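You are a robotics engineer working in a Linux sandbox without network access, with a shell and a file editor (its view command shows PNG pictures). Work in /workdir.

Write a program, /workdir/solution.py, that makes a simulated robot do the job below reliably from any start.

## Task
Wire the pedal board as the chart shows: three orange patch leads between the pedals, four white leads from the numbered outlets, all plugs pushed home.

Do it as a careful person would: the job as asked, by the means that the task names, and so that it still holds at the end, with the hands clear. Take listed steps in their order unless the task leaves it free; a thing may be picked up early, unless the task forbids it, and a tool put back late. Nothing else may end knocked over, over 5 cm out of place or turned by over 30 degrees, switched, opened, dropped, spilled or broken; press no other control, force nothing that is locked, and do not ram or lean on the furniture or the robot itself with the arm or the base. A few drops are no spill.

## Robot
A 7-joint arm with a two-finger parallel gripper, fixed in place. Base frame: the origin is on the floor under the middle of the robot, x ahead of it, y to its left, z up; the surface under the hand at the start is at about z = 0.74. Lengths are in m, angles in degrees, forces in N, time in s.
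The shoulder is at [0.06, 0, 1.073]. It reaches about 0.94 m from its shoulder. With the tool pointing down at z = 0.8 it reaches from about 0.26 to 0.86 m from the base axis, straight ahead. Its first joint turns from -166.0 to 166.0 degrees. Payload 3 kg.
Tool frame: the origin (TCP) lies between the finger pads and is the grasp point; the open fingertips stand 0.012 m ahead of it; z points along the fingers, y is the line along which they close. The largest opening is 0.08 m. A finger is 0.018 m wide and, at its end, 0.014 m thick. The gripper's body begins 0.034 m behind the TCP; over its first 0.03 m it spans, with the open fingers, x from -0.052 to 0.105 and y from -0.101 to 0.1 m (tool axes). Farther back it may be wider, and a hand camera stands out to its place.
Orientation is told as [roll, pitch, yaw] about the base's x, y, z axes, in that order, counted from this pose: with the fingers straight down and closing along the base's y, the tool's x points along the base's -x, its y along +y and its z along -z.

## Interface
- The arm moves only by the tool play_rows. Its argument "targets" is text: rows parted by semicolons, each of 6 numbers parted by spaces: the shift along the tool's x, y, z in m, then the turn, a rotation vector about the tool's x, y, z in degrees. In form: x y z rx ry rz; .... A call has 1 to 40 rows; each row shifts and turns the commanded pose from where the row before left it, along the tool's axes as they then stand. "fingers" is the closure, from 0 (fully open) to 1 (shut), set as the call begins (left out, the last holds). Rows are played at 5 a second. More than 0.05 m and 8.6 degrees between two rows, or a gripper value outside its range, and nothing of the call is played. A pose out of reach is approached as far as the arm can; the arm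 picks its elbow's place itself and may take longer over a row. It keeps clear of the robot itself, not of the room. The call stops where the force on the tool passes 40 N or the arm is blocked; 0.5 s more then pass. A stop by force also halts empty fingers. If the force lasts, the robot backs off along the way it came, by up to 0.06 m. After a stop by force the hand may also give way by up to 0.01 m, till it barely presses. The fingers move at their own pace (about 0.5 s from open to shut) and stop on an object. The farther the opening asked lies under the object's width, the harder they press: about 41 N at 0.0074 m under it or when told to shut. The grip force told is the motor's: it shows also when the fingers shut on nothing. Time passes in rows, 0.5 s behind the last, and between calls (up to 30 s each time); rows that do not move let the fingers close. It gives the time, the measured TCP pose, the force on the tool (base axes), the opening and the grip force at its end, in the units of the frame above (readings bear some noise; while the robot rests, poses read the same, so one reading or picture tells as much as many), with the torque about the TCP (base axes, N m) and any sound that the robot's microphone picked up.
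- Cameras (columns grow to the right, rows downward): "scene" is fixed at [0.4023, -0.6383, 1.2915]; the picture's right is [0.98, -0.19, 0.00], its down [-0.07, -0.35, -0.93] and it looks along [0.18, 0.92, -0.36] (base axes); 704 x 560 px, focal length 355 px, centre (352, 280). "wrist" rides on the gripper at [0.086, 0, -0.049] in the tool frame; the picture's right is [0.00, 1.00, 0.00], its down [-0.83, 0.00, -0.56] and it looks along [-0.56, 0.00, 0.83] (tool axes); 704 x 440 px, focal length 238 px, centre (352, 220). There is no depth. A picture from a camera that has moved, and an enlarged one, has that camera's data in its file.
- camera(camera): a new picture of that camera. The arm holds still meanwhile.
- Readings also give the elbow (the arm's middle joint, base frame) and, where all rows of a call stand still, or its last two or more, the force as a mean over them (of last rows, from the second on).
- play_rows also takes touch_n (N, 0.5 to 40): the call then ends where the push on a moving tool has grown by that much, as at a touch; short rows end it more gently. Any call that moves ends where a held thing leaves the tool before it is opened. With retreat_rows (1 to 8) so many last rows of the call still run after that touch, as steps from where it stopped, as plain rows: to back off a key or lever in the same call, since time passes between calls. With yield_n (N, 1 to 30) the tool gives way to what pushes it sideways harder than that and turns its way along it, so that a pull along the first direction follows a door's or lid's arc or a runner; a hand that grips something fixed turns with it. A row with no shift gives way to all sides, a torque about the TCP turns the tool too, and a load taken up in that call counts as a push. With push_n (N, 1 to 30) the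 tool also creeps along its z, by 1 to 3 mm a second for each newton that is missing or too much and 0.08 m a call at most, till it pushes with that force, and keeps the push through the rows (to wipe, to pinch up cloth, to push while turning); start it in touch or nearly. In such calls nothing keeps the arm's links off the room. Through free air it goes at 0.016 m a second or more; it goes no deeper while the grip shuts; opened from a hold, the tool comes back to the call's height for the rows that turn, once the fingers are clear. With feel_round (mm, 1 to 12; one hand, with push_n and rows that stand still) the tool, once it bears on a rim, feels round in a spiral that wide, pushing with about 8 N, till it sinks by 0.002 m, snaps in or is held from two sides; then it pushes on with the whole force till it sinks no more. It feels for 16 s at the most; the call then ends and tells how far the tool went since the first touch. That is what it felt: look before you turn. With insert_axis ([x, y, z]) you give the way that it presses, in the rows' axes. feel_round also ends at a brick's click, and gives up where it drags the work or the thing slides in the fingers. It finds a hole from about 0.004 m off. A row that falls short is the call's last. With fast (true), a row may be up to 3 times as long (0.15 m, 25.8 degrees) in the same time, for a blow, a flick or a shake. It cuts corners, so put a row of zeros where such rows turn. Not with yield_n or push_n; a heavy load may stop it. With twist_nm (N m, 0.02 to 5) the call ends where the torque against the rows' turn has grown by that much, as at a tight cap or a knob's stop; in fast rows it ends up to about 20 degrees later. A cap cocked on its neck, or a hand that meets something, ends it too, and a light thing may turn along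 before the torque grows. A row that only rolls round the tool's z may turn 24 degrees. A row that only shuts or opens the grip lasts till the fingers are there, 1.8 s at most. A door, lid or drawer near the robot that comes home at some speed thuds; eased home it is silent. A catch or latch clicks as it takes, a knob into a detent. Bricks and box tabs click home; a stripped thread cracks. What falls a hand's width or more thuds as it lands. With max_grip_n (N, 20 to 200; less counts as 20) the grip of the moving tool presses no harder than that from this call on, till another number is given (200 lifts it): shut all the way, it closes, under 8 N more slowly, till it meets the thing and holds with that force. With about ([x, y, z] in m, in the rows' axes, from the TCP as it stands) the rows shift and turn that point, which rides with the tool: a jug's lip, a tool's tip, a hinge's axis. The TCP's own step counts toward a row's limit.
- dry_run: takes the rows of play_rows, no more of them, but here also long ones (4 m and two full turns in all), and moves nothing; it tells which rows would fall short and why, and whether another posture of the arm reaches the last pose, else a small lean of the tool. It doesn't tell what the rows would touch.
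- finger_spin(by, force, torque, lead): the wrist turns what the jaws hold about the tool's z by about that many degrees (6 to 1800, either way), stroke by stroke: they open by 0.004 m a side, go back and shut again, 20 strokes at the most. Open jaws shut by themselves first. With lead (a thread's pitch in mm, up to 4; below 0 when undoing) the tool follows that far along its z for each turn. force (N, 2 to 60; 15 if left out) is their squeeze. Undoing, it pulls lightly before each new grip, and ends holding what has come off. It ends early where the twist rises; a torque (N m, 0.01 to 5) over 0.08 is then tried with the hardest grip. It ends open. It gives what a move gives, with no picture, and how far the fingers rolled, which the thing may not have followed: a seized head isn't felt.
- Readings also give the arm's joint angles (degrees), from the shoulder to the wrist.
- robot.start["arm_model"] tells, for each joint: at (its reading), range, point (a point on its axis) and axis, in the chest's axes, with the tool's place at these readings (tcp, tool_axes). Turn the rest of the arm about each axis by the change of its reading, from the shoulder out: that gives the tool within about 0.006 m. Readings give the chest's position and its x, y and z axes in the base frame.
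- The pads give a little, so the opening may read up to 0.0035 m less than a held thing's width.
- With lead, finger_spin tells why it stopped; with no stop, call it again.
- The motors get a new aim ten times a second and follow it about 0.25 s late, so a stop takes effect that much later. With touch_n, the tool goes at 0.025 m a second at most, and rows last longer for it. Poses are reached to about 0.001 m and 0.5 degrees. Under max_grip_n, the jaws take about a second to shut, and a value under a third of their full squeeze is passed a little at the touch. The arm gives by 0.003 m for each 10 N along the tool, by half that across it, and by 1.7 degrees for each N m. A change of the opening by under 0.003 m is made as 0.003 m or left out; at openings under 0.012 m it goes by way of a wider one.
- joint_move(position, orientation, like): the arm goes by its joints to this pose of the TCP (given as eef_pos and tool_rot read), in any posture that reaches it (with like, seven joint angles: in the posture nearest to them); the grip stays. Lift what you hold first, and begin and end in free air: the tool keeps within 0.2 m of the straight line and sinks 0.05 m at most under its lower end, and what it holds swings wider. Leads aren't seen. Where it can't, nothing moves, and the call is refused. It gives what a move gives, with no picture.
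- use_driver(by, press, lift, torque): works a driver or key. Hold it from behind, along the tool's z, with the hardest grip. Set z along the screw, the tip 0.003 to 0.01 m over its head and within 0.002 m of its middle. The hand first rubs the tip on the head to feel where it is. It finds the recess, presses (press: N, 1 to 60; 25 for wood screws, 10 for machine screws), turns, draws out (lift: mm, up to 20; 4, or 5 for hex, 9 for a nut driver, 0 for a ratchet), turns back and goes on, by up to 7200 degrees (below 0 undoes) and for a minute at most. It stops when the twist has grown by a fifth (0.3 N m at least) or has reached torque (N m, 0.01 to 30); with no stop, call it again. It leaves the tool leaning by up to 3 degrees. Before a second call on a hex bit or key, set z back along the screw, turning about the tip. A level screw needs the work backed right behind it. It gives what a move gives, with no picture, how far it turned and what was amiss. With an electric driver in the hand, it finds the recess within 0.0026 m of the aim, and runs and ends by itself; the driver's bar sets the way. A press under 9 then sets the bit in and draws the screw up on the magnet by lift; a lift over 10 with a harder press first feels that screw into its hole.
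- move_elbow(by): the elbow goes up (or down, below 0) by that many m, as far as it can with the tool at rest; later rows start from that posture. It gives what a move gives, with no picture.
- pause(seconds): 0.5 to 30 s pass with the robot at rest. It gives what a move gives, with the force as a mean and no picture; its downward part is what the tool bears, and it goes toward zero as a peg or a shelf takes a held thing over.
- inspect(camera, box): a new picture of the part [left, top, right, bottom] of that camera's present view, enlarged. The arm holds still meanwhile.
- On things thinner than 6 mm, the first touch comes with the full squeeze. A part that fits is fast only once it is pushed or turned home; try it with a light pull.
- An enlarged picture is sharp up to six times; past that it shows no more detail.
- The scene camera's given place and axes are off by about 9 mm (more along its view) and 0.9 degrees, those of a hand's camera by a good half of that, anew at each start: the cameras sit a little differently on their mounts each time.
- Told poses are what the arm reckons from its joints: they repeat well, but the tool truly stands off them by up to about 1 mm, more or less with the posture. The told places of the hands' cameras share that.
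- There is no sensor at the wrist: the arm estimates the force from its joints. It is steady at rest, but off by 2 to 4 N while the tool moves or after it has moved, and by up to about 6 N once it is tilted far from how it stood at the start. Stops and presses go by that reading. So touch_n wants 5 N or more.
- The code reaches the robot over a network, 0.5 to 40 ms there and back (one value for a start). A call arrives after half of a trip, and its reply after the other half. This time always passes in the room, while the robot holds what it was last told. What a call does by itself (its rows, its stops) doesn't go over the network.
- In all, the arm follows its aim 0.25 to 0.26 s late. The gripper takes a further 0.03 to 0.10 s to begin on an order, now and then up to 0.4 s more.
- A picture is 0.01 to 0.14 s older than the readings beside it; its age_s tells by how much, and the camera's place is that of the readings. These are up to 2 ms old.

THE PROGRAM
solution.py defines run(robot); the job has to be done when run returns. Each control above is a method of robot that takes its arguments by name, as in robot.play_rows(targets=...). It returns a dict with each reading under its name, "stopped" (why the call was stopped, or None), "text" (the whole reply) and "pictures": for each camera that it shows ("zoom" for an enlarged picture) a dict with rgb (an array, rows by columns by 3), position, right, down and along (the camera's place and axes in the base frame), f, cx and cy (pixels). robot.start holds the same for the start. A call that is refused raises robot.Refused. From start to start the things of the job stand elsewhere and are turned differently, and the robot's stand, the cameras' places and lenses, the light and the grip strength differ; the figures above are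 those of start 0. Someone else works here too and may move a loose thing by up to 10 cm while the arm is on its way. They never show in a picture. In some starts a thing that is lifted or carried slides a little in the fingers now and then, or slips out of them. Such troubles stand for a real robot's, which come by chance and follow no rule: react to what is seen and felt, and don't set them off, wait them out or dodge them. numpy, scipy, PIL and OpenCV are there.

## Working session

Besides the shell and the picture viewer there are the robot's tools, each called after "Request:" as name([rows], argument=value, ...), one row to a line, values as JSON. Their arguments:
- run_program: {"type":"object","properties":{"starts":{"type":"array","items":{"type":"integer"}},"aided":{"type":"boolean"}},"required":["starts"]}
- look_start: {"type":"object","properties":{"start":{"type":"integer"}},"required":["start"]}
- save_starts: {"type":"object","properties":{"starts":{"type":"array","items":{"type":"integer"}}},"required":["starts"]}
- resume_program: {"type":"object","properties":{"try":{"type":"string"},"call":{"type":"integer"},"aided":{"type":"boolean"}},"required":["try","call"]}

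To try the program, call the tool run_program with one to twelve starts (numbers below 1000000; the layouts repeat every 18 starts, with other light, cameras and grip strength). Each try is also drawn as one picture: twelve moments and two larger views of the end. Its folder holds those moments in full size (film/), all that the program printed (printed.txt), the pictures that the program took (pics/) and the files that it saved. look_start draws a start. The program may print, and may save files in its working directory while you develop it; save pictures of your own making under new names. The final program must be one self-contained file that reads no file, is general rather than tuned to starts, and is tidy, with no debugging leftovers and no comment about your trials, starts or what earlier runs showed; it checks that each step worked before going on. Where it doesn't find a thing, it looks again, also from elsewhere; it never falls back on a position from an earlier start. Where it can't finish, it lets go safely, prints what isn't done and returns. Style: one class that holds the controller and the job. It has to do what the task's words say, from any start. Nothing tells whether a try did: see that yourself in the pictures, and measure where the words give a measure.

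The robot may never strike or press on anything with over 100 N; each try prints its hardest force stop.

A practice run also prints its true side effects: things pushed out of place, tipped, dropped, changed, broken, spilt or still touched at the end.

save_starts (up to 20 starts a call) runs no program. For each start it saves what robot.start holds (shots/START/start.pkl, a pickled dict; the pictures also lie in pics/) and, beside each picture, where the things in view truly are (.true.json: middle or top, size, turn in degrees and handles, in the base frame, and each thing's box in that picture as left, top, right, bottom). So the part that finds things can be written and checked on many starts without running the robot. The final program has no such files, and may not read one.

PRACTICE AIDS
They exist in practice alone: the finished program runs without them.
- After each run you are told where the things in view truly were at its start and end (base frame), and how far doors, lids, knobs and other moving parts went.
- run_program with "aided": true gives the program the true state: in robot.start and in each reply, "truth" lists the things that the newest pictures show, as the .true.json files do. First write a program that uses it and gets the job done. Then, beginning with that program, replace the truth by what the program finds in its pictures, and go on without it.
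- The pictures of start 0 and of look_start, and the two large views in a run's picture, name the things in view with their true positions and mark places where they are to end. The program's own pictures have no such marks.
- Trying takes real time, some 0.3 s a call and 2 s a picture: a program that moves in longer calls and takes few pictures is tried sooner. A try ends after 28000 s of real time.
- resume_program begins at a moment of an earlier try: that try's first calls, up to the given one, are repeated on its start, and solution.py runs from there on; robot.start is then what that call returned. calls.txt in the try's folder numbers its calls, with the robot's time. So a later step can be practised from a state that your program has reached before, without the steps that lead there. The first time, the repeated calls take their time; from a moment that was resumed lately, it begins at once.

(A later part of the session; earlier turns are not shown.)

```bash
cd /workdir && cat src/25_chart.py src/30_fit.py src/40_leads.py
```

```text
    # ------------------------------------------------------------------ reading the chart

    def chart_dots(self, sheet):
        """The pixels of the sockets' dots on the rectified chart, from its four coloured boxes; None if they don't show."""
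        candidates = []
        for colour in cv2.split(self.pedal_colours(sheet[:2 * len(sheet) // 3])):
            mask = cv2.morphologyEx((colour > 0.3).astype(np.uint8), cv2.MORPH_OPEN, np.ones((3, 3)))
            boxes = cv2.connectedComponentsWithStats(mask)[2][1:]
            candidates.append([(left + width / 2, top + height) for left, top, width, height, area in boxes
                               if area > 3000 and width < 180 and height < 180])
        for feet in itertools.product(*candidates):
            run, middle = np.polyfit(PEDAL_X, feet, 1)
            if run[0] > 700 and np.abs(middle + np.outer(PEDAL_X, run) - feet).max() < 7:
                return middle + np.outer(SOCKET_X, run)
        return None

    def chart_wires(self, view):
        """The pairs of sockets that the chart's lines join; None unless they make three patch and four power wires."""
        cell, down = 0.0005, turn("x", -CHART_TILT) @ -UP
        sheet = rectify(view, view.rgb, CHART_AT - 0.28 * ALONG - 0.2 * down, cell * ALONG, cell * down, (1120, 560))
        dots = self.chart_dots(sheet)
        if dots is None:
            return None
        image = np.log(cv2.GaussianBlur(sheet, (0, 0), 1).astype(np.float32) + 8)
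        red, _, blue = cv2.split(cv2.morphologyEx(image, cv2.MORPH_BLACKHAT, np.ones((25, 25))))
        orange = (blue - red > 0.45).astype(np.uint8)
        outlined = (red > 0.2).astype(np.uint8) & ~cv2.dilate(orange, np.ones((5, 5)))
        orange, outlined = (cv2.dilate(ink, np.ones((15, 13))) for ink in (orange, outlined))
        wires = []
        for kind, count, ink in (("patch", 3, orange), ("power", 4, outlined)):
            corners = {}
            for index in range(16):
                drops = dots[index] + np.arange(8, 320)[:, None] * grid(np.linspace(-0.06, 0.06, 9), [1])[:, None]
                depths = np.array([np.convolve(line, np.ones(10))[9:].argmin() for line in sample(ink, drops)])
                if SOCKET_KINDS[index] == kind and depths.max() > 25:
                    corners[index] = drops[depths > depths.max() - 5, depths.max() - 14].mean(0)
            joined = [(one, other) for one, other in itertools.combinations(corners, 2)
                      if abs(corners[one][1] - dots[one, 1] - corners[other][1] + dots[other, 1]) < 16
                      and sample(orange | outlined, np.linspace(corners[one], corners[other], 300))[10:-10].all()]
            if len(joined) != count or len(set(np.ravel(joined))) != 2 * count:
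                return None
            wires += joined
        return wires

    def read_chart(self):
        """Reads the wires off the chart, from one place after another until two readings agree."""
        readings = []
        for x, y, z in ((0, -0.05, 0.33), (0.04, -0.03, 0.3), (-0.04, -0.03, 0.3), (0, 0, 0.36), (0, -0.1, 0.27)):
            self.travel((np.array([x, y, z]), attitude(0, 38)), opening=0.02)
            wires = self.chart_wires(self.shoot_at(CHART_AT + [0, 0.02, 0.04], 1.8))
            if wires is not None and wires in readings:
                self.wires = wires
                return True
            readings.append(wires)
        self.wires = next(filter(None, readings), [])
        return bool(self.wires)
    # ------------------------------------------------------------------ a plug's exact pose

    @staticmethod
    def outline(kind, held):
        """Edge points of a plug and their tangents, as (along, toward the eye, sideways), with weights."""
        shape = PLUGS[kind]
        edge = shape.half - 0.001
        points, tangents, weights = [], [], []
        for along, radius, span, weight in ((-shape.boot, 0.003, 90, 0.7), (-shape.half, shape.collar, 60, 0.9),
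                                            (-edge, shape.radius, 105, 1.0), (edge, shape.radius, 60, 1.6),
                                            (shape.tip - 0.0025, shape.pin, 60, 0.3)):
            for angle in np.radians(np.arange(-span, span + 1, 15)):
                points.append([along, radius * np.cos(angle), radius * np.sin(angle)])
                tangents.append([0, -np.sin(angle), np.cos(angle)])
                weights.append(weight)
        for begin, end, count, weight in (((-shape.boot, 0.003), (-shape.half, 0.004), 4, 1.0),
                                          ((-edge, shape.radius), (edge, shape.radius), 0 if held else 10, 1.0),
                                          ((0.026, shape.pin), (0.043, shape.pin), 4 if kind == "patch" else 0, 0.5)):
            run = np.subtract(end, begin)
            for share, side in itertools.product(np.linspace(0.1, 0.9, count), (-1, 1)):
                along, radius = begin + share * run
                points.append([along, 0, side * radius])
                tangents.append([run[0], 0, side * run[1]])
                weights.append(weight)
        return np.array(points), unit(np.array(tangents)), np.array(weights) / np.sum(weights)

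    @staticmethod
    def edge_field(view, grain):
        """Edges of a picture as doubled-angle vectors, of a length near one wherever an edge is distinct."""
        image = cv2.GaussianBlur(np.log(view.rgb.astype(np.float32) + 12), (0, 0), grain)
        gx, gy = (cv2.Sobel(image, -1, *order, scale=grain / 8) for order in ((1, 0), (0, 1)))
        xx, yy, xy = (gx * gx).sum(2), (gy * gy).sum(2), (gx * gy).sum(2)
        strength = np.sqrt(xx + yy) + 1e-6
        scale = strength * (strength + 0.04)
        return cv2.merge([(yy - xx) / scale, -2 * xy / scale])

    def outline_match(self, view, field, outline, places, axes):
        """How well each of many poses of a plug lies on the edges of a view."""
        points, tangents, weights = outline
        sideways = unit(np.cross(axes, view.at - places))
        frames = np.stack([axes, np.cross(sideways, axes), sideways], 1)
        spots = places[:, None] + points @ frames
        pixels = project(view, spots)
        dx, dy = np.moveaxis(project(view, spots + 0.0005 * tangents @ frames) - pixels, -1, 0)
        edges = sample(field, pixels)
        return ((edges[..., 0] * (dx * dx - dy * dy) + edges[..., 1] * 2 * dx * dy) / (dx * dx + dy * dy + 1e-9)) @ weights

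    def fit_outline(self, views, kind, pose_of, spread, held=False):
        """Searches, coarse to fine, the offsets for which pose_of lays a plug on the edges; gives them and the match."""
        outline = self.outline(kind, held)
        middle = pose_of(np.zeros((1, len(spread))))[0][0]
        scales = [view.f / np.linalg.norm(middle - view.at) for view in views]
        fields = [self.edge_field(view, max(0.00012 * scale, 0.9)) for view, scale in zip(views, scales)]
        random = np.random.default_rng(0)
        offsets = random.normal(size=(4000, len(spread))) * spread
        offsets[0] = 0
        for blur in (0.0005, 0.0004, 0.0003, 0.0002, 0.00015, 0.0001, 0.0001, 0.0001, 0.0001):
            places, axes = pose_of(offsets)
            match = np.mean([self.outline_match(view, cv2.GaussianBlur(field, (0, 0), blur * scale), outline, places, axes)
                             for view, field, scale in zip(views, fields, scales)], 0)
            order = np.argsort(0.003 * np.square(offsets / spread).sum(1) - match)[:30]
            best, score = offsets[order], match[order[0]]
            parents = best[random.integers(30, size=(3, 500))]
            jitter = random.normal(size=parents[0].shape) * np.array(spread) * blur / 0.005
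            offsets = np.vstack([best, parents[0] + 0.6 * (parents[1] - parents[2]) + jitter])
        return best[:8].mean(0), score

    def fit_lying(self, views, plug, spread=(0.0012, 0.0012, 0.002, 2.5, 4)):
        """A plug's pose from close views, starting from a rough one."""
        def pose_of(offsets):
            pitch = np.radians(plug.pitch + offsets[:, 4:])
            return plug.at + offsets[:, :3], direction(plug.heading + offsets[:, 3]) * np.cos(pitch) + UP * np.sin(pitch)

        offsets, match = self.fit_outline(views, plug.kind, pose_of, spread)
        return Record(kind=plug.kind, at=plug.at + offsets[:3], heading=plug.heading + offsets[3],
                      pitch=plug.pitch + offsets[4], match=match, cord=plug.cord)

    def fit_held(self, view, held):
        """Where a plug sits between the fingers: its middle in the tool's frame and the lean that levels it."""
        position, axes = self.pose()
        view = Record(**{**vars(view), "at": (view.at - position) @ axes, "axes": axes.T @ view.axes})

        def pose_of(offsets):
            lean = np.radians(held.lean + offsets[:, 3])
            return held.at + offsets[:, :3], np.column_stack([-np.cos(lean), np.zeros_like(lean), np.sin(lean)])

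        offsets, match = self.fit_outline([view], held.kind, pose_of, (0.003, 0.0006, 0.0018, 11), held=True)
        return Record(kind=held.kind, at=held.at + offsets[:3], lean=held.lean + offsets[3], match=match)

    def fit_seated(self, view, index):
        """How far the plug in a socket stands out from its home; None if no plug shows there."""
        plug = self.seated(index)
        pin = PLUGS[plug.kind].tip - PLUGS[plug.kind].half

        def pose_of(offsets):
            out = np.clip(0.002 + offsets[:, :1], -0.008, pin)
            axes = unit(INTO + np.radians(offsets[:, 3:]) @ [ALONG, UP] * (1 + 3 * np.maximum(out, 0) / pin))
            return SOCKETS[index] + offsets[:, 1:3] @ [ALONG, UP] - (out + PLUGS[plug.kind].half) * axes, axes

        offsets, match = self.fit_outline([view], plug.kind, pose_of, (pin / 3, 0.001, 0.0002, 0.7, 0.7))
        return 0.002 + offsets[0] if match > 0.4 else None

    # ------------------------------------------------------------------ finding the leads

    @staticmethod
    def map_bench(views, middle, size, cell):
        """Lays views of one pose on the bench and tells for each cell how orange, pale and covered it is."""
        corner = np.array([middle[0] - size[0] / 2, middle[1] + size[1] / 2, MAP_Z])
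        cells = (int(size[0] / cell), int(size[1] / cell))
        image = seen = None
        for view in views:
            layer = rectify(view, view.rgb.astype(np.float32) + 8, corner, cell * ALONG, -cell * INTO, cells)
            inside = cv2.erode((layer.min(2) >= 8).astype(np.uint8), np.ones((3, 3))) > 0
            if image is None:
                image, seen = layer, inside
            elif (inside & seen).any():
                image[inside] = layer[inside] * np.median(image[inside & seen] / layer[inside & seen], 0)
                seen |= inside
        x, y = corner[0] + cell * np.arange(cells[0]), corner[1] - cell * np.arange(cells[1])[:, None]
        seen &= y < -0.012
        inner = seen & (np.abs(x) < BOARD_HALF - 0.02) & (y > -0.23)
        inner = inner if inner.sum() > 0.1 * seen.sum() else seen
        red, green, blue = cv2.split(np.log(cv2.GaussianBlur(np.maximum(image, 8), (0, 0), 0.7)))
        local, plain, bare = [], seen, seen
        for layer, within in ((red - blue, 0.09), (green - blue, 0.07), (np.minimum(red, blue), 0.9)):
            layer = np.where(seen, layer - np.median(layer[inner]), 0).astype(np.float32)
            steps = np.clip(128.5 + 100 * layer, 0, 255).astype(np.uint8)
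            level = (cv2.medianBlur(steps, int(0.025 / cell) * 2 + 1) - np.float32(128)) / 100
            local.append(layer - level)
            plain, bare = plain & (np.abs(level) < within), bare & (np.abs(layer) < within)
        _, parts = cv2.connectedComponents(plain.astype(np.uint8))
        bare = bare & (parts == np.bincount(parts[plain & inner], minlength=1).argmax()) & (np.abs(local[2]) < 0.15)
        bare = cv2.morphologyEx(bare.astype(np.uint8), cv2.MORPH_OPEN, np.ones((int(0.012 / cell),) * 2))
        top = np.zeros(seen.shape, np.uint8)
        if bare.any():
            cv2.fillConvexPoly(top, cv2.convexHull(cv2.findNonZero(bare)), 1)
        orange, pale = ramp(local[0], 0.45, 0.8), ramp(local[2], 0.1, 0.34)
        covered = np.maximum(ramp(local[0], 0.06, 0.15), pale)
        return Record(corner=corner, cell=cell, eye=views[0].at, image=image, seen=seen.astype(np.float32), top=top > 0,
                      orange=orange, pale=pale, covered=covered, metal=(covered * (1 - orange) + pale) / 2)

    @staticmethod
    def on_map(bench, layer, points, outside=0):
        return sample(layer, (points[..., :2] - bench.corner[:2]) * [1, -1] / bench.cell, outside)

    @staticmethod
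    def seen_at(bench, point):
        """Where a raised point shows on a map."""
        return bench.eye + (point - bench.eye) * (bench.eye[2] - MAP_Z) / (bench.eye[2] - point[..., 2:])

    def plug_match(self, bench, kind, poses):
        """How much the map looks like a plug at each pose (x, y, heading), 0 to 1."""
        along = direction(poses[:, 2])[:, None, :2]
        across = along[..., ::-1] * [1, -1]

        def share(layer, lengthwise, sideways):
            spots = grid(lengthwise, sideways) / 1000
            return self.on_map(bench, layer, poses[:, None, :2] + spots[:, :1] * along + spots[:, 1:] * across).mean(1)

        if kind == "patch":
            parts = ((3, share(bench.metal, np.linspace(-14, 14, 6), [-5, -2, 2, 5])),
                     (3, share(bench.orange, [-28, -24, -21, -18], [-1.5, 1.5])),
                     (1.5, share(np.maximum(bench.covered, 0.3), [20, 26, 32, 38, 43], [-1.2, 1.2])),
                     (1, 1 - share(bench.pale, [19, 23], [-5.5, 5.5])),
                     (1, 1 - share(bench.orange, [-13, -10], [-2, 2])),
                     (1, 1 - share(bench.covered, np.linspace(-14, 14, 4), [-9.5, 9.5]) * 0.8))
        else:
            parts = ((6, share(bench.pale, np.linspace(-11, 11, 5), [-4.2, -1.5, 1.5, 4.2])),
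                     (3, share(bench.pale, [-31, -27, -23, -19, -16], [-0.6, 0.6])),
                     (2.5, 1 - share(bench.pale, [16.5, 19, 26], [-3, 0, 3])),
                     (1, 1 - share(bench.pale, [-27, -23], [-5.5, 5.5])),
                     (1, 1 - share(bench.pale, np.linspace(-11, 11, 4), [-8.5, 8.5]) * 0.8))
        return np.exp(sum(weight * np.log(0.05 + 0.95 * part) for weight, part in parts) / 5)

    def find_plugs(self, bench, kinds):
        """The plugs of some kinds that lie on a map, best first."""
        stride = int(0.002 / bench.cell)
        blobs = bench.top & (cv2.GaussianBlur(bench.covered, (0, 0), 0.003 / bench.cell) > 0.75) & (
            cv2.GaussianBlur(bench.pale, (0, 0), 0.006 / bench.cell) > 0.25)
        spots = np.argwhere(blobs[::stride, ::stride])[:, ::-1] * [1, -1] * stride * bench.cell + bench.corner[:2]
        if not len(spots):
            return []
        found = []
        nudges = grid(*[np.linspace(-0.002, 0.002, 9)] * 2, np.linspace(-6, 6, 9))
        for kind in kinds:
            headings = np.arange(-180, 180, 10)
            match = np.array([self.plug_match(bench, kind, np.column_stack([spots, np.full(len(spots), heading)]))
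                              for heading in headings])
            poses, match = np.column_stack([spots, headings[match.argmax(0)]]), match.max(0)
            while match.max() > 0.15:
                near = poses[match.argmax()] + nudges
                fine = self.plug_match(bench, kind, near)
                x, y, heading = near[fine > 0.97 * fine.max()].mean(0)
                found.append(Record(kind=kind, at=np.array([x, y, PLUGS[kind].radius]), heading=wrap(heading), pitch=0.0,
                                    match=fine.max(), socket=None))
                match[np.linalg.norm(spots - poses[match.argmax(), :2], axis=1) < 0.009] = 0
        plugs = []
        boots = [Record(at=self.seen_at(bench, SOCKETS[index] - 0.035 * INTO), heading=0.0) for index in self.filled]
        for plug in sorted(found, key=lambda plug: -plug.match):
            rivals = [other for other in plugs if self.overlap(plug, other)]
            if any(other.kind == plug.kind for other in rivals) or (
                    plug.match < 0.7 and any(self.overlap(plug, boot) for boot in boots)):
                continue
            plug.match *= 0.7 if rivals else 1
            if plug.match > 0.3:
                plugs.append(plug)
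        return sorted(plugs, key=lambda plug: -plug.match)

    @staticmethod
    def overlap(one, other):
        lines = [plug.at[:2] + np.linspace(-0.012, 0.012, 7)[:, None] * direction(plug.heading)[:2] for plug in (one, other)]
        return np.linalg.norm(lines[0][:, None] - lines[1], axis=2).min() < 0.006

    def cord_end(self, bench, plug):
        """Where a plug's cord begins on a map, and the heading in which it leaves."""
        point = self.seen_at(bench, plug.at - PLUGS[plug.kind].boot * direction(plug.heading))
        return np.array([point[0], point[1], plug.heading + 180])

    def trace_cord(self, bench, kind, begin, ends=(), length=CORD_LENGTH):
        """Follows a cord for its length; gives the cost and the trail to each of the ends and, last, to anywhere."""
        own = bench.orange if kind == "patch" else bench.pale
        support = cv2.GaussianBlur(own, (0, 0), 0.0008 / bench.cell) + 0.25 * bench.covered * (1 - own) + 0.2 * (1 - bench.seen)
        toll = -np.log(np.clip(support, 0.03, 0.8) / 0.8).astype(np.float32)
        step, turns = 0.005, np.array([-45, -30, -19, -11, -5, 0, 5, 11, 19, 30, 45])
        ends = np.reshape(ends, (-1, 3))
        trails = (begin + grid([-0.002, 0, 0.002], [-0.002, 0, 0.002], [-10, 0, 10]))[:, None]
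        costs, best = np.zeros(len(trails)), [Record(cost=np.inf)] * (len(ends) + 1)
        for run in np.arange(step, length + 0.04, step):
            headings = (trails[:, -1, 2:] + turns).ravel()
            stride = step * direction(headings)[:, :2]
            places = np.repeat(trails[:, -1, :2], len(turns), 0) + stride
            costs = (costs[:, None] + (turns / 20) ** 2).ravel() + 0.5 * (
                self.on_map(bench, toll, places, 1.4) + self.on_map(bench, toll, places - stride / 2, 1.4))
            states = np.column_stack([places, headings])
            order = np.argsort(costs)
            keys = np.round(states[order] / [0.002, 0.002, 12]).astype(np.int64) % [1000, 1000, 30] @ [30000, 30, 1]
            order = order[np.sort(np.unique(keys, return_index=True)[1])[:250]]
            states, costs = states[order], costs[order]
            trails = np.concatenate([trails[order // len(turns)], states[:, None]], 1)
            if run > length - 0.06:
                miss = np.square((states[:, None, :2] - ends[:, :2]) / 0.005).sum(2)
                miss += np.square(wrap(states[:, 2:] + 180 - ends[:, 2]) / 30)
                totals = costs + np.pad(miss.T, ((0, 1), (0, 0))) + ((run - length) / 0.015) ** 2
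                best = [Record(cost=total.min(), trail=trails[total.argmin()]) if total.min() < old.cost else old
                        for old, total in zip(best, totals)]
        return best

    def pair_plugs(self, bench, kind, plugs):
        """Pairs loose plugs, and those of half-made wires, by their cords and by how they were paired before.
        A plug without a partner gets an unseen one where its cord seems to end."""
        wires = [wire for wire in self.wires if SOCKET_KINDS[wire[0]] == kind and not self.filled.issuperset(wire)]
        ends = [self.seated(index) for wire in wires for index in wire if index in self.filled]
        fixed = len(ends)
        ends += [plug for plug in plugs if plug.kind == kind][:2 * len(wires) - fixed + 3]
        if not ends:
            return []
        starts = np.array([self.cord_end(bench, plug) for plug in ends])
        traces = [self.trace_cord(bench, kind, start, starts) for start in starts]
        lengths = np.array([[trace.cost for trace in row] for row in traces])
        before = np.array([next((number for number, lead in enumerate(self.leads) for end in lead.ends if end.match > 0
                                 and end.kind == kind and np.linalg.norm(end.at - plug.at) < 0.012), np.nan) for plug in ends])
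        doubts = np.array([-12 * np.log(min(plug.match / 0.8, 1)) for plug in ends])
        both, apart = doubts + doubts[:, None], np.abs(before - before[:, None])
        costs = np.minimum(np.minimum(lengths[:, :-1], lengths[:, :-1].T), (48 if len(wires) == 1 else 70) + 4 * both)
        costs += both + 6 * (apart > 0.5) - 6 * (apart < 0.5)
        costs[:fixed, :fixed] = np.inf
        singles = np.where(np.arange(len(ends)) < fixed, 54, 44 + 3 * doubts + 0.3 * lengths[:, -1])

        @functools.cache
        def cheapest(left, count):
            if count == 0 or not left:
                return 62 * count, ()
            first, rest = left[0], left[1:]
            options = [cheapest(rest, count)] if first >= fixed else []
            for second in rest + (-1,):
                cost, pairs = cheapest(tuple(other for other in rest if other != second), count - 1)
                options.append((cost + (singles[first] if second < 0 else costs[first, second]), pairs + ((first, second),)))
            return min(options)

        leads = []
        for first, second in cheapest(tuple(range(len(ends))), len(wires))[1]:
            if second >= 0 and lengths[second, first] < lengths[first, second]:
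                first, second = second, first
            plug, trace = ends[first], traces[first][second]
            x, y, heading = trace.trail[-1]
            other = ends[second] if second >= 0 else Record(
                kind=kind, at=np.array([x, y, PLUGS[kind].radius]) + PLUGS[kind].boot * direction(heading),
                heading=wrap(heading), pitch=0.0, match=0.0, socket=None)
            plug.cord, other.cord = trace.trail, trace.trail[::-1] + [0, 0, 180]
            if trace.cost > 40:
                plug.cord = traces[first][-1].trail
                other.cord = traces[second][-1].trail if second >= 0 else other.cord
            leads.append(Record(kind=kind, ends=sorted([plug, other], key=lambda end: end.at[0]), trace=trace.cost))
        return leads

    @staticmethod
    def seated(index):
        """The plug as it sits when it is home in a socket."""
        kind = SOCKET_KINDS[index]
        return Record(kind=kind, at=SOCKETS[index] - PLUGS[kind].half * INTO, heading=0.0, pitch=0.0, match=1.0, socket=index)

    def trace_arches(self):
        """Points in space along the cord of each seated plug, which leaves it level and sinks to the bench.
        Notes the wires whose cord is seen to run from the one socket to the other."""
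        bench = self.bench
        trails = {end.socket: end.cord[:52] for lead in self.leads for end in lead.ends if end.socket is not None}
        for wire in filter(self.filled.issuperset, self.wires):
            begin, end = (self.cord_end(bench, self.seated(index)) for index in wire)
            trace = self.trace_cord(bench, SOCKET_KINDS[wire[0]], begin, [end], 1.05 * CORD_LENGTH)[0]
            trails.update(zip(wire, (trace.trail[:39], trace.trail[::-1][:39])))
            if trace.cost < 40:
                self.traced.add(wire)
        for index, trail in trails.items():
            heights = np.maximum(SOCKET_Z - 0.00085 * np.arange(len(trail)), MAP_Z)[:, None]
            share = (heights - MAP_Z) / (bench.eye[2] - MAP_Z)
            trails[index] = np.hstack([trail[:, :2] + share * (bench.eye[:2] - trail[:, :2]), heights])
        return trails

    def look_down(self, eye, lean, **options):
        """Brings the camera to a place, or as far behind it as reach calls for, and points it at what lies below."""
        for ease in range(0, 40, 3):
            axes = attitude(0, lean + ease)
            position = eye - axes @ CAMERA_AT - eye[2] * np.tan(np.radians(0.8 * ease)) * INTO
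            if self.stretch(position, axes) < MAX_STRETCH - 0.005:
                break
        self.travel((position, axes), **options)

    def look_over(self, aside=0.0):
        """Checks the board's place, maps the bench and brings the list of leads up to date; tells whether it could."""
        self.get_clear()
        for _ in range(4):
            self.look_down(OVERVIEW, -22)
            view = self.shoot()
            if self.follow_board(view.picture):
                break
        else:
            return False
        if aside:
            self.look_down(OVERVIEW + aside * ALONG, -22)
            view = self.shoot()
        views = [view] + [self.shoot_at(np.array([side, -0.16, 0]), 2.1) for side in (-0.19, 0.19)]
        self.bench = self.map_bench(views, (0, -0.21), (0.92, 0.46), 0.001)
        kinds = sorted({SOCKET_KINDS[wire[0]] for wire in self.wires if not self.filled.issuperset(wire)})
        plugs = self.find_plugs(self.bench, kinds)
        self.leads = [lead for kind in kinds for lead in self.pair_plugs(self.bench, kind, plugs)]
        self.arches = self.trace_arches()
        return True
```

```bash
cd /workdir && cat src/50_grasp.py
```

```text
    # ------------------------------------------------------------------ taking a plug

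    def stretch(self, position, axes):
        """How far the wrist is from the shoulder."""
        wrist = position - 0.2104 * axes[:, 2] - self.to_board(self.shoulder, axes)[0]
        lengthwise = wrist @ axes[:, 2]
        return np.hypot(lengthwise, np.linalg.norm(wrist - lengthwise * axes[:, 2]) - 0.088)

    @staticmethod
    @functools.cache
    def hand_points(opening):
        """Points on the fingers and on the lower side of the hand, in the tool's frame."""
        x, share, z, side = grid([-0.0095, 0, 0.0095], np.linspace(0, 1, 5), np.linspace(FINGER_AHEAD, -0.03, 8), [-1, 1]).T
        thickness = np.interp(z, [-0.018, FINGER_AHEAD], [0.026, FINGER_THICK])
        body = [grid([-0.02, -0.01, 0, 0.01, 0.02], np.linspace(-0.1, 0.1, 41), [-0.036]),
                grid([-0.026, 0.026], np.linspace(-0.102, 0.102, 5), [-0.06]), grid([-0.053], [-0.035, 0, 0.035], [-0.044]),
                grid([0.097], [-0.02, 0.02], [-0.047]), grid([0.114], [-0.02, 0.02], [-0.07])]
        return np.vstack([np.column_stack([x, side * (opening / 2 + share * thickness), z])] + body)

    def headroom(self, position, axes, opening, from_above=True):
        """The least height of the hand above the board, the plugs in it and, for all but the fingers, the leads."""
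        points = self.hand_points(opening)
        x, y, z = (position + points @ axes.T).T
        ground = np.where(points[:, 2] > -0.033, -1.0, 0.012)
        for front, height in ((-0.01, 0.023), (-0.002, PEDAL_TOP + 0.001), (0.04, 0.09)):
            ground[(y > front) & (np.abs(x) < BOARD_HALF + 0.005)] = height
        for index in self.filled:
            shape = PLUGS[SOCKET_KINDS[index]]
            radius = np.select([y > -2 * shape.half - 0.002, y > -shape.half - shape.boot - 0.006], [shape.radius, 0.004], -1) + 0.001
            near = (np.abs(x - SOCKET_X[index]) < radius) & (from_above | (z > SOCKET_Z - radius - 0.004))
            ground[near] = np.maximum(ground[near], SOCKET_Z + radius[near])
        return (z - ground).min()

    def socket_attitude(self, index, lean):
        """The tool's axes for pushing a plug into a socket, rolled as far as reach calls for."""
        side = np.sign(self.to_board(self.shoulder, np.eye(3))[0][0] - SOCKET_X[index])
        for roll in range(9):
            axes = attitude(0, lean, side * roll)
            if self.stretch(SOCKETS[index] - 0.015 * INTO, axes) < MAX_STRETCH:
                break
        return axes

    @staticmethod
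    def standing(point, heading, lean):
        """The pose in which the fingertips stand on the bench and close on a point that lies low over it."""
        slant = np.radians(lean)
        rise = FINGER_AHEAD * np.cos(slant) + FINGER_HALF_WIDTH * abs(np.sin(slant)) + 0.0003
        position = point - direction(heading) * (rise - MAP_Z) * np.tan(slant)
        return np.r_[position[:2], rise], attitude(heading, lean)

    def grasp_pose(self, plug, along, heading, lean):
        """The pose for closing on a place along a plug; it is raised as far as the plug is."""
        position, axes = self.standing(plug.at + along * direction(plug.heading), heading, lean)
        position[2] += max(0, plug.at[2] - 0.005 * np.sin(np.radians(plug.pitch)) - PLUGS[plug.kind].radius - 0.0015)
        return position, axes

    def clutter(self, bench, plug):
        """The places, one for each square millimetre, where low things other than a plug and its cord cover a map."""
        shape, forward = PLUGS[plug.kind], direction(plug.heading)
        middle, sight = self.seen_at(bench, plug.at), bench.eye - plug.at
        widening = np.hypot(1, sight @ np.cross(forward, UP) / sight[2])
        others = (cv2.erode(bench.covered, None) > 0.6).astype(np.uint8)
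        lines = [(plug.cord[:40], shape.cord + 0.001), (middle + np.outer([-shape.boot, 0], forward), 0.004),
                 (middle + np.outer([0.003 - shape.half, shape.half - 0.003], forward), shape.radius),
                 (middle + np.outer([0, shape.tip], forward), shape.pin)]
        for line, radius in lines + [(self.seen_at(bench, arch[arch[:, 2] > 0.025]), 0.005) for arch in self.arches.values()]:
            cells = ((line[:, :2] - bench.corner[:2]) * [1, -1] / bench.cell * 16).round().astype(np.int32)
            cv2.polylines(others, [cells], False, 0, round(2 * (radius * widening + 0.001) / bench.cell) + 2, shift=4)
        stride = round(0.001 / bench.cell)
        spots = np.argwhere(others[::stride, ::stride])[:, ::-1] * [0.001, -0.001] + bench.corner[:2]
        return spots[np.linalg.norm(spots - plug.at[:2], axis=1) < 0.2]

    @staticmethod
    def area_in(spots, point, heading, back, ahead, half_width):
        """How many of the places lie in a rectangle that is laid along a heading."""
        x, y = direction(heading)[:2]
        along, sideways = np.array([[x, y], [y, -x]]) @ (spots - point[:2]).T
        return np.count_nonzero((along > back) & (along < ahead) & (np.abs(sideways) < half_width))

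    def area_under(self, spots, point, heading, opening):
        reach = FINGER_HALF_WIDTH + 0.0015
        return self.area_in(spots, point, heading, -reach, reach, opening / 2 + FINGER_THICK + 0.001)

    def arch_room(self, places, axes, opening):
        """How far the nearest arching cord passes outside the fingertips, for each of some places of the hand."""
        x, y = direction(heading_of(-axes[:, 0]))[:2]
        points = np.vstack([np.ones((1, 3)), *self.arches.values()])
        gaps = np.abs((points - places[..., None, :])[..., :2] @ np.array([[x, y], [y, -x]]))
        return (gaps - [FINGER_HALF_WIDTH, opening / 2 + FINGER_THICK]).max(-1).min(-1)

    def plan_entry(self, position, axes, opening):
        """The way down to a pose, with its cost.  A cord that arches over it would hook on the pads if it got
        between them, so the fingers then come down shut at an entry beside it and push it off with their backs."""
        if self.arch_room(position, axes, opening) > 0 and self.headroom(position, axes, opening) > 0:
            return 0, None
        if self.headroom(position, axes, opening, from_above=False) > 0:
            offsets = grid(*[np.arange(-0.045, 0.046, 0.005)] * 2, [0])
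            costs = 1.5 + 60 * np.linalg.norm(offsets, axis=1) + 900 * np.maximum(0.004 - self.arch_room(position + offsets, axes, 0), 0)
            for number in np.argsort(costs)[:25]:
                entry = position + offsets[number]
                if (self.stretch(entry, axes) < MAX_STRETCH + 0.003 and self.headroom(entry, axes, 0.002) > 0
                        and self.headroom((entry + position) / 2, axes, 0.002, from_above=False) > 0):
                    return costs[number], entry
        return np.inf, None

    def plan_grasp(self, plug, spots, index):
        """The cheapest way to take a plug for a socket.  Where cords are in the way, the fingers land beside
        them and push them off on their way along the plug; where the hand lacks room, they close on it askew."""
        shape, forward = PLUGS[plug.kind], direction(plug.heading)
        spots = spots[np.linalg.norm(spots - plug.at[:2], axis=1) < 0.1]
        wide = 2 * shape.radius + 0.008
        ways = [(abs(along + 0.002) * 150 + tight * 200 + abs(skew) / 12, along, along, skew,
                 wide / np.cos(np.radians(skew)) + 2 * FINGER_HALF_WIDTH * np.tan(np.radians(abs(skew))) - tight)
                for along in (-0.002, 0.001, -0.005, -0.008) for tight in (0, 0.003) for skew in (0, -12, 12, -24, 24, -36, 36)]
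        astray = np.abs((plug.cord[:9, :2] - plug.at[:2]) @ np.cross(forward, UP)[:2]) > 0.0035
        straight = shape.boot + 0.005 * np.r_[astray, True].argmax()
        for place in np.arange(FINGER_HALF_WIDTH - straight, shape.tip + 0.03, 0.003):
            opening = wide - 0.002 if abs(place) < shape.half + 0.012 else 0.013 if place < shape.tip + 0.012 else 0.002
            ways += [(2.5 + abs(place) * 60 + abs(along + 0.002) * 150, along, place, 0, opening) for along in (-0.002, -0.008)]
        ways = sorted((cost + min(self.area_under(spots, plug.at + place * forward, plug.heading + skew, opening) / 6, 10),
                       along, place, plug.heading + skew, opening) for cost, along, place, skew, opening in ways)
        ahead = self.area_in(spots, plug.at, plug.heading, 0, shape.tip + 0.005, shape.radius + 0.005)
        behind = self.area_in(spots, plug.at, plug.heading, -0.05, 0, shape.radius + 0.005)
        crossed = min(ahead / 20, 2) + min(behind / 20, 2) + min(ahead / 15, behind / 15, 4)
        best = Record(cost=30, grasp=None)
        for lean in (0, 3, 6, 9, 12, 15, 18, 21, 24, -6, -12):
            short = self.stretch(SOCKETS[index] - 0.015 * INTO, self.socket_attitude(index, lean)) - MAX_STRETCH
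            for cost, along, place, heading, opening in ways:
                cost += crossed + (lean / 15) ** 2 + max(short, 0) * 400
                if cost >= best.cost:
                    break
                if not HEADINGS[0] <= heading <= HEADINGS[1]:
                    continue
                grasp, landing = self.grasp_pose(plug, along, heading, lean), self.grasp_pose(plug, place, heading, lean)
                if self.stretch(*grasp) > MAX_STRETCH + 0.003 or self.headroom(*grasp, max(wide, opening), from_above=False) <= 0:
                    continue
                extra, entry = self.plan_entry(*landing, opening)
                if cost + extra < best.cost:
                    back = shape.tip + 0.005 if ahead > 8 or place < along - 0.004 else 0.012
                    best = Record(cost=cost + extra, lean=lean, grasp=grasp, landing=landing, entry=entry, opening=opening,
                                  wide=wide, back=back)
        return best

    def look_close(self, plug, aside):
        """Finds a plug again from close above; returns it with the view and what lies round it, or None."""
        self.look_down(np.array([plug.at[0] + aside, min(plug.at[1], -0.06), 0.2]), -15)
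        view = self.shoot_at(plug.at, 2.2)
        bench = self.map_bench([view], plug.at, (0.24, 0.2), 0.0005)
        known = [end for lead in self.leads for end in lead.ends if end.match > 0 and end is not plug and end.socket is None]
        within, angle = (0.025, 30) if plug.match > 0 else (0.06, 70)
        for found in self.find_plugs(bench, [plug.kind]):
            if (np.linalg.norm(found.at - plug.at) < within and abs(wrap(found.heading - plug.heading)) < angle
                    and not any(end.kind == found.kind and np.linalg.norm(end.at - found.at) < 0.007 for end in known)):
                found.cord = self.trace_cord(bench, plug.kind, self.cord_end(bench, found), length=0.07)[0].trail
                return found, view, self.clutter(bench, found)
        return None

    def grip(self, kind):
        """Grips a plug with full force, but not so far that a cord alone would be crushed; tells whether it is held."""
        self.set_opening(2 * PLUGS[kind].radius - 0.0078)
        return self.holding(kind)

    def holding(self, kind):
        return -0.0036 < self.reading["finger_gap"] - 2 * PLUGS[kind].radius < 0.0005

    def rise(self, back=0.0):
        """Draws the open fingers back by that much and rises clear of the board."""
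        position, axes = self.aimed()
        path = []
        if back > 0.002:
            path = [position + 0.002 * UP, position + 0.002 * UP - back * direction(heading_of(-axes[:, 0]))]
        path.append(np.r_[([position] + path)[-1][:2], max(position[2] + 0.02, 0.1)])
        self.travel(*[(point, axes) for point in path])

    def let_go(self, opening=0.02, back=0.0):
        self.set_opening(max(opening, self.reading["finger_gap"] + 0.005))
        self.rise(back)

    def get_clear(self):
        """Takes the empty hand up by touch.  If a cord hangs on a finger, turns the hand so that it can slide off."""
        low, axes = self.aimed()
        for heading in (80, -75, 120, 0):
            if not self.wary or self.ease((np.array([low[0], min(low[1], -0.12), 0.24]), axes)):
                break
            self.move((low, axes))
            axes = attitude(heading)
            self.travel((low, axes), opening=0.06)
        self.wary = False

    def land(self, position, axes, opening=None, entry=None):
        """Lowers the fingers to a pose, by touch wherever they could meet something; tells whether they got near it."""
        near = self.arch_room(position, axes, 0.03) < 0.008
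        self.wary |= near
        first = position if entry is None else entry + SKIM * UP
        if entry is not None:
            self.travel((entry + 0.06 * UP, axes), opening=0.002)
        self.move((np.r_[first[:2], position[2] + 0.06], axes), (np.r_[first[:2], max(first[2] + 0.024, 0.062 * near)], axes),
                  opening=opening if entry is None else None)
        self.move((first, axes), touch_n=9)
        if entry is not None:
            self.move((position + SKIM * UP, axes), touch_n=9)
            if np.linalg.norm(self.pose()[0] - position - SKIM * UP) > 0.004:
                return False
            self.set_opening(opening)
            self.move((position, axes), touch_n=9)
        return self.pose()[0][2] < position[2] + 0.007

    def take(self, plug, index):
        """Grasps a plug that lies on the bench and lifts it; returns how it is held, or None."""
        tries = self.attempts["take", index]
        found = self.look_close(plug, (0, -0.04, 0.04)[tries % 3])
        if found is None:
            return None
        plug, view, spots = found
        plan = self.plan_grasp(plug, spots, index)
        if plan.grasp is None:
            return None
        self.travel((plan.grasp[0] + 0.065 * UP, plan.grasp[1]), opening=plan.opening)
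        plug = self.fit_lying([view, self.shoot_at(plug.at, 2.5)], plug)
        plan = self.plan_grasp(plug, spots, index)
        if plug.match < 0.25 or plan.grasp is None or plan.cost > 18 + 4 * tries:
            return None
        (position, axes), landing = plan.grasp, plan.landing[0]
        clear = 0.0016 * UP * (np.linalg.norm(position - landing) > 0.001)
        there = self.land(landing + clear, axes, plan.opening, plan.entry)
        if there and clear.any():
            self.set_opening(plan.wide)
            self.move((position + clear, axes), touch_n=12)
            there = np.linalg.norm(self.pose()[0] - position) < 0.008
            if there:
                self.move((self.aimed()[0] - clear, axes), touch_n=9)
        taken_at = self.pose()[0]
        if not (there and self.grip(plug.kind)):
            self.let_go(plan.wide, (taken_at - landing) @ direction(plug.heading))
            return None
        self.source = taken_at - plan.back * direction(plug.heading), axes
        if not self.draw_out(plug.kind, plan.back):
            self.put_down(plug.kind, *self.source)
            return None
        return Record(kind=plug.kind, at=(plug.at - taken_at) @ axes * [1, 0, 1], lean=plan.lean - plug.pitch)

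    def put_down(self, kind, position, axes):
        """Lays the plug that is in the hand on the bench and lets go of it."""
        if self.holding(kind):
            here, level = self.aimed()
            self.travel((np.array([here[0], min(here[1], -0.05 - PLUGS[kind].tip), CARRY_Z]), level),
                        (np.r_[position[:2], CARRY_Z], axes))
            self.land(position + 0.002 * UP, axes)
        self.let_go()

    def draw_out(self, kind, back):
        """Draws a grasped plug backward from under what lies across its pin or hangs over it, and then up.
        Tells whether nothing held it back."""
        position, axes = self.aimed()
        forward = direction(heading_of(-axes[:, 0]))
        low = position - back * forward + 0.005 * UP
        tip = low + PLUGS[kind].tip * forward
        overhung = any(abs(SOCKET_X[index] - tip[0]) < 0.025 for index in self.filled)
        low[1] -= max(tip[1] + (0.06 if overhung else 0.02), 0)
        return self.ease((low, axes), (np.r_[low[:2], CARRY_Z], axes)) or not self.holding(kind)

    # ------------------------------------------------------------------ freeing a plug

    def plan_tug(self, plug, other, index):
        """Where to pinch a plug's cord and where to drag it, so that the plug comes to lie in the open."""
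        shape, spots = PLUGS[plug.kind], self.clutter(self.bench, plug)
        jitter = np.random.default_rng(self.setbacks)
        pinches = []
        for number, (x, y, heading) in enumerate(plug.cord[:30]):
            point, run = np.array([x, y, 0.0]), 0.005 * number
            for skew in (0, -25, 25):
                facing = wrap(heading + skew + (180 if abs(wrap(heading + skew)) > 90 else 0))
                cost = self.area_under(spots, point, facing, 0.014) / 4 + 25 * run + abs(skew) / 20 + jitter.random()
                pinches += [(cost + abs(lean) / 15, run, tuple(point), facing, lean, heading + 180) for lean in (0, 12, 24)]
        for _, run, point, facing, lean, heading in sorted(pinches):
            point = np.array(point)
            pinch = self.standing(point, facing, lean)
            if facing > HEADINGS[0] and self.stretch(*pinch) < MAX_STRETCH:
                extra, entry = self.plan_entry(*pinch, 0.014)
                if extra < 5:
                    break
        else:
            return None
        best = None
        for way, distance in itertools.product(range(80, 281, 25), (0.04, 0.065, 0.09)):
            goal = point + distance * direction(way)
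            trailing = heading_of(plug.at - goal)
            laid = Record(kind=plug.kind, heading=trailing, pitch=0.0,
                          at=goal + (run + shape.boot) * direction(trailing) + shape.radius * UP, cord=np.empty((0, 3)))
            release = self.standing(goal, np.clip(facing + np.clip(wrap(trailing - heading), -45, 45), HEADINGS[0], 90), lean)
            taut = other.socket is not None and np.linalg.norm(goal - other.at) > CORD_LENGTH - run - 0.03
            if taut or goal[1] < -0.28 or max(abs(goal[0]), abs(laid.at[0])) > BOARD_HALF or self.headroom(*release, 0.014) <= 0:
                continue
            cost = self.plan_grasp(laid, spots, index).cost + 20 * max(laid.at[1] + 0.1, 0) + 1.5 * jitter.random()
            cost += self.area_in(spots, point, way, 0, distance + 0.01, 0.014) / 60
            if best is None or cost < best.cost:
                best = Record(cost=cost, pinch=pinch, entry=entry, release=release)
        return best

    def tug(self, plug, other, index):
        """Drags a plug that cannot be taken where it lies to a better place, by its cord."""
        plan = self.plan_tug(plug, other, index)
        if plan is None:
            return
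        position, axes = plan.pinch
        self.travel((position + 0.12 * UP, axes), (position + 0.06 * UP, axes), opening=0.014)
        if self.land(position, axes, 0.014, plan.entry):
            self.set_opening(2 * PLUGS[plug.kind].cord - 0.0012)
            goal, turned = plan.release
            if self.move((position + 0.014 * UP, axes), (goal + 0.014 * UP, turned), touch_n=6):
                self.move((goal + 0.005 * UP, turned))
        self.set_opening(0.015)
        position, axes = self.aimed()
        self.move((position + 0.05 * UP, axes), touch_n=6)
        self.let_go()
```

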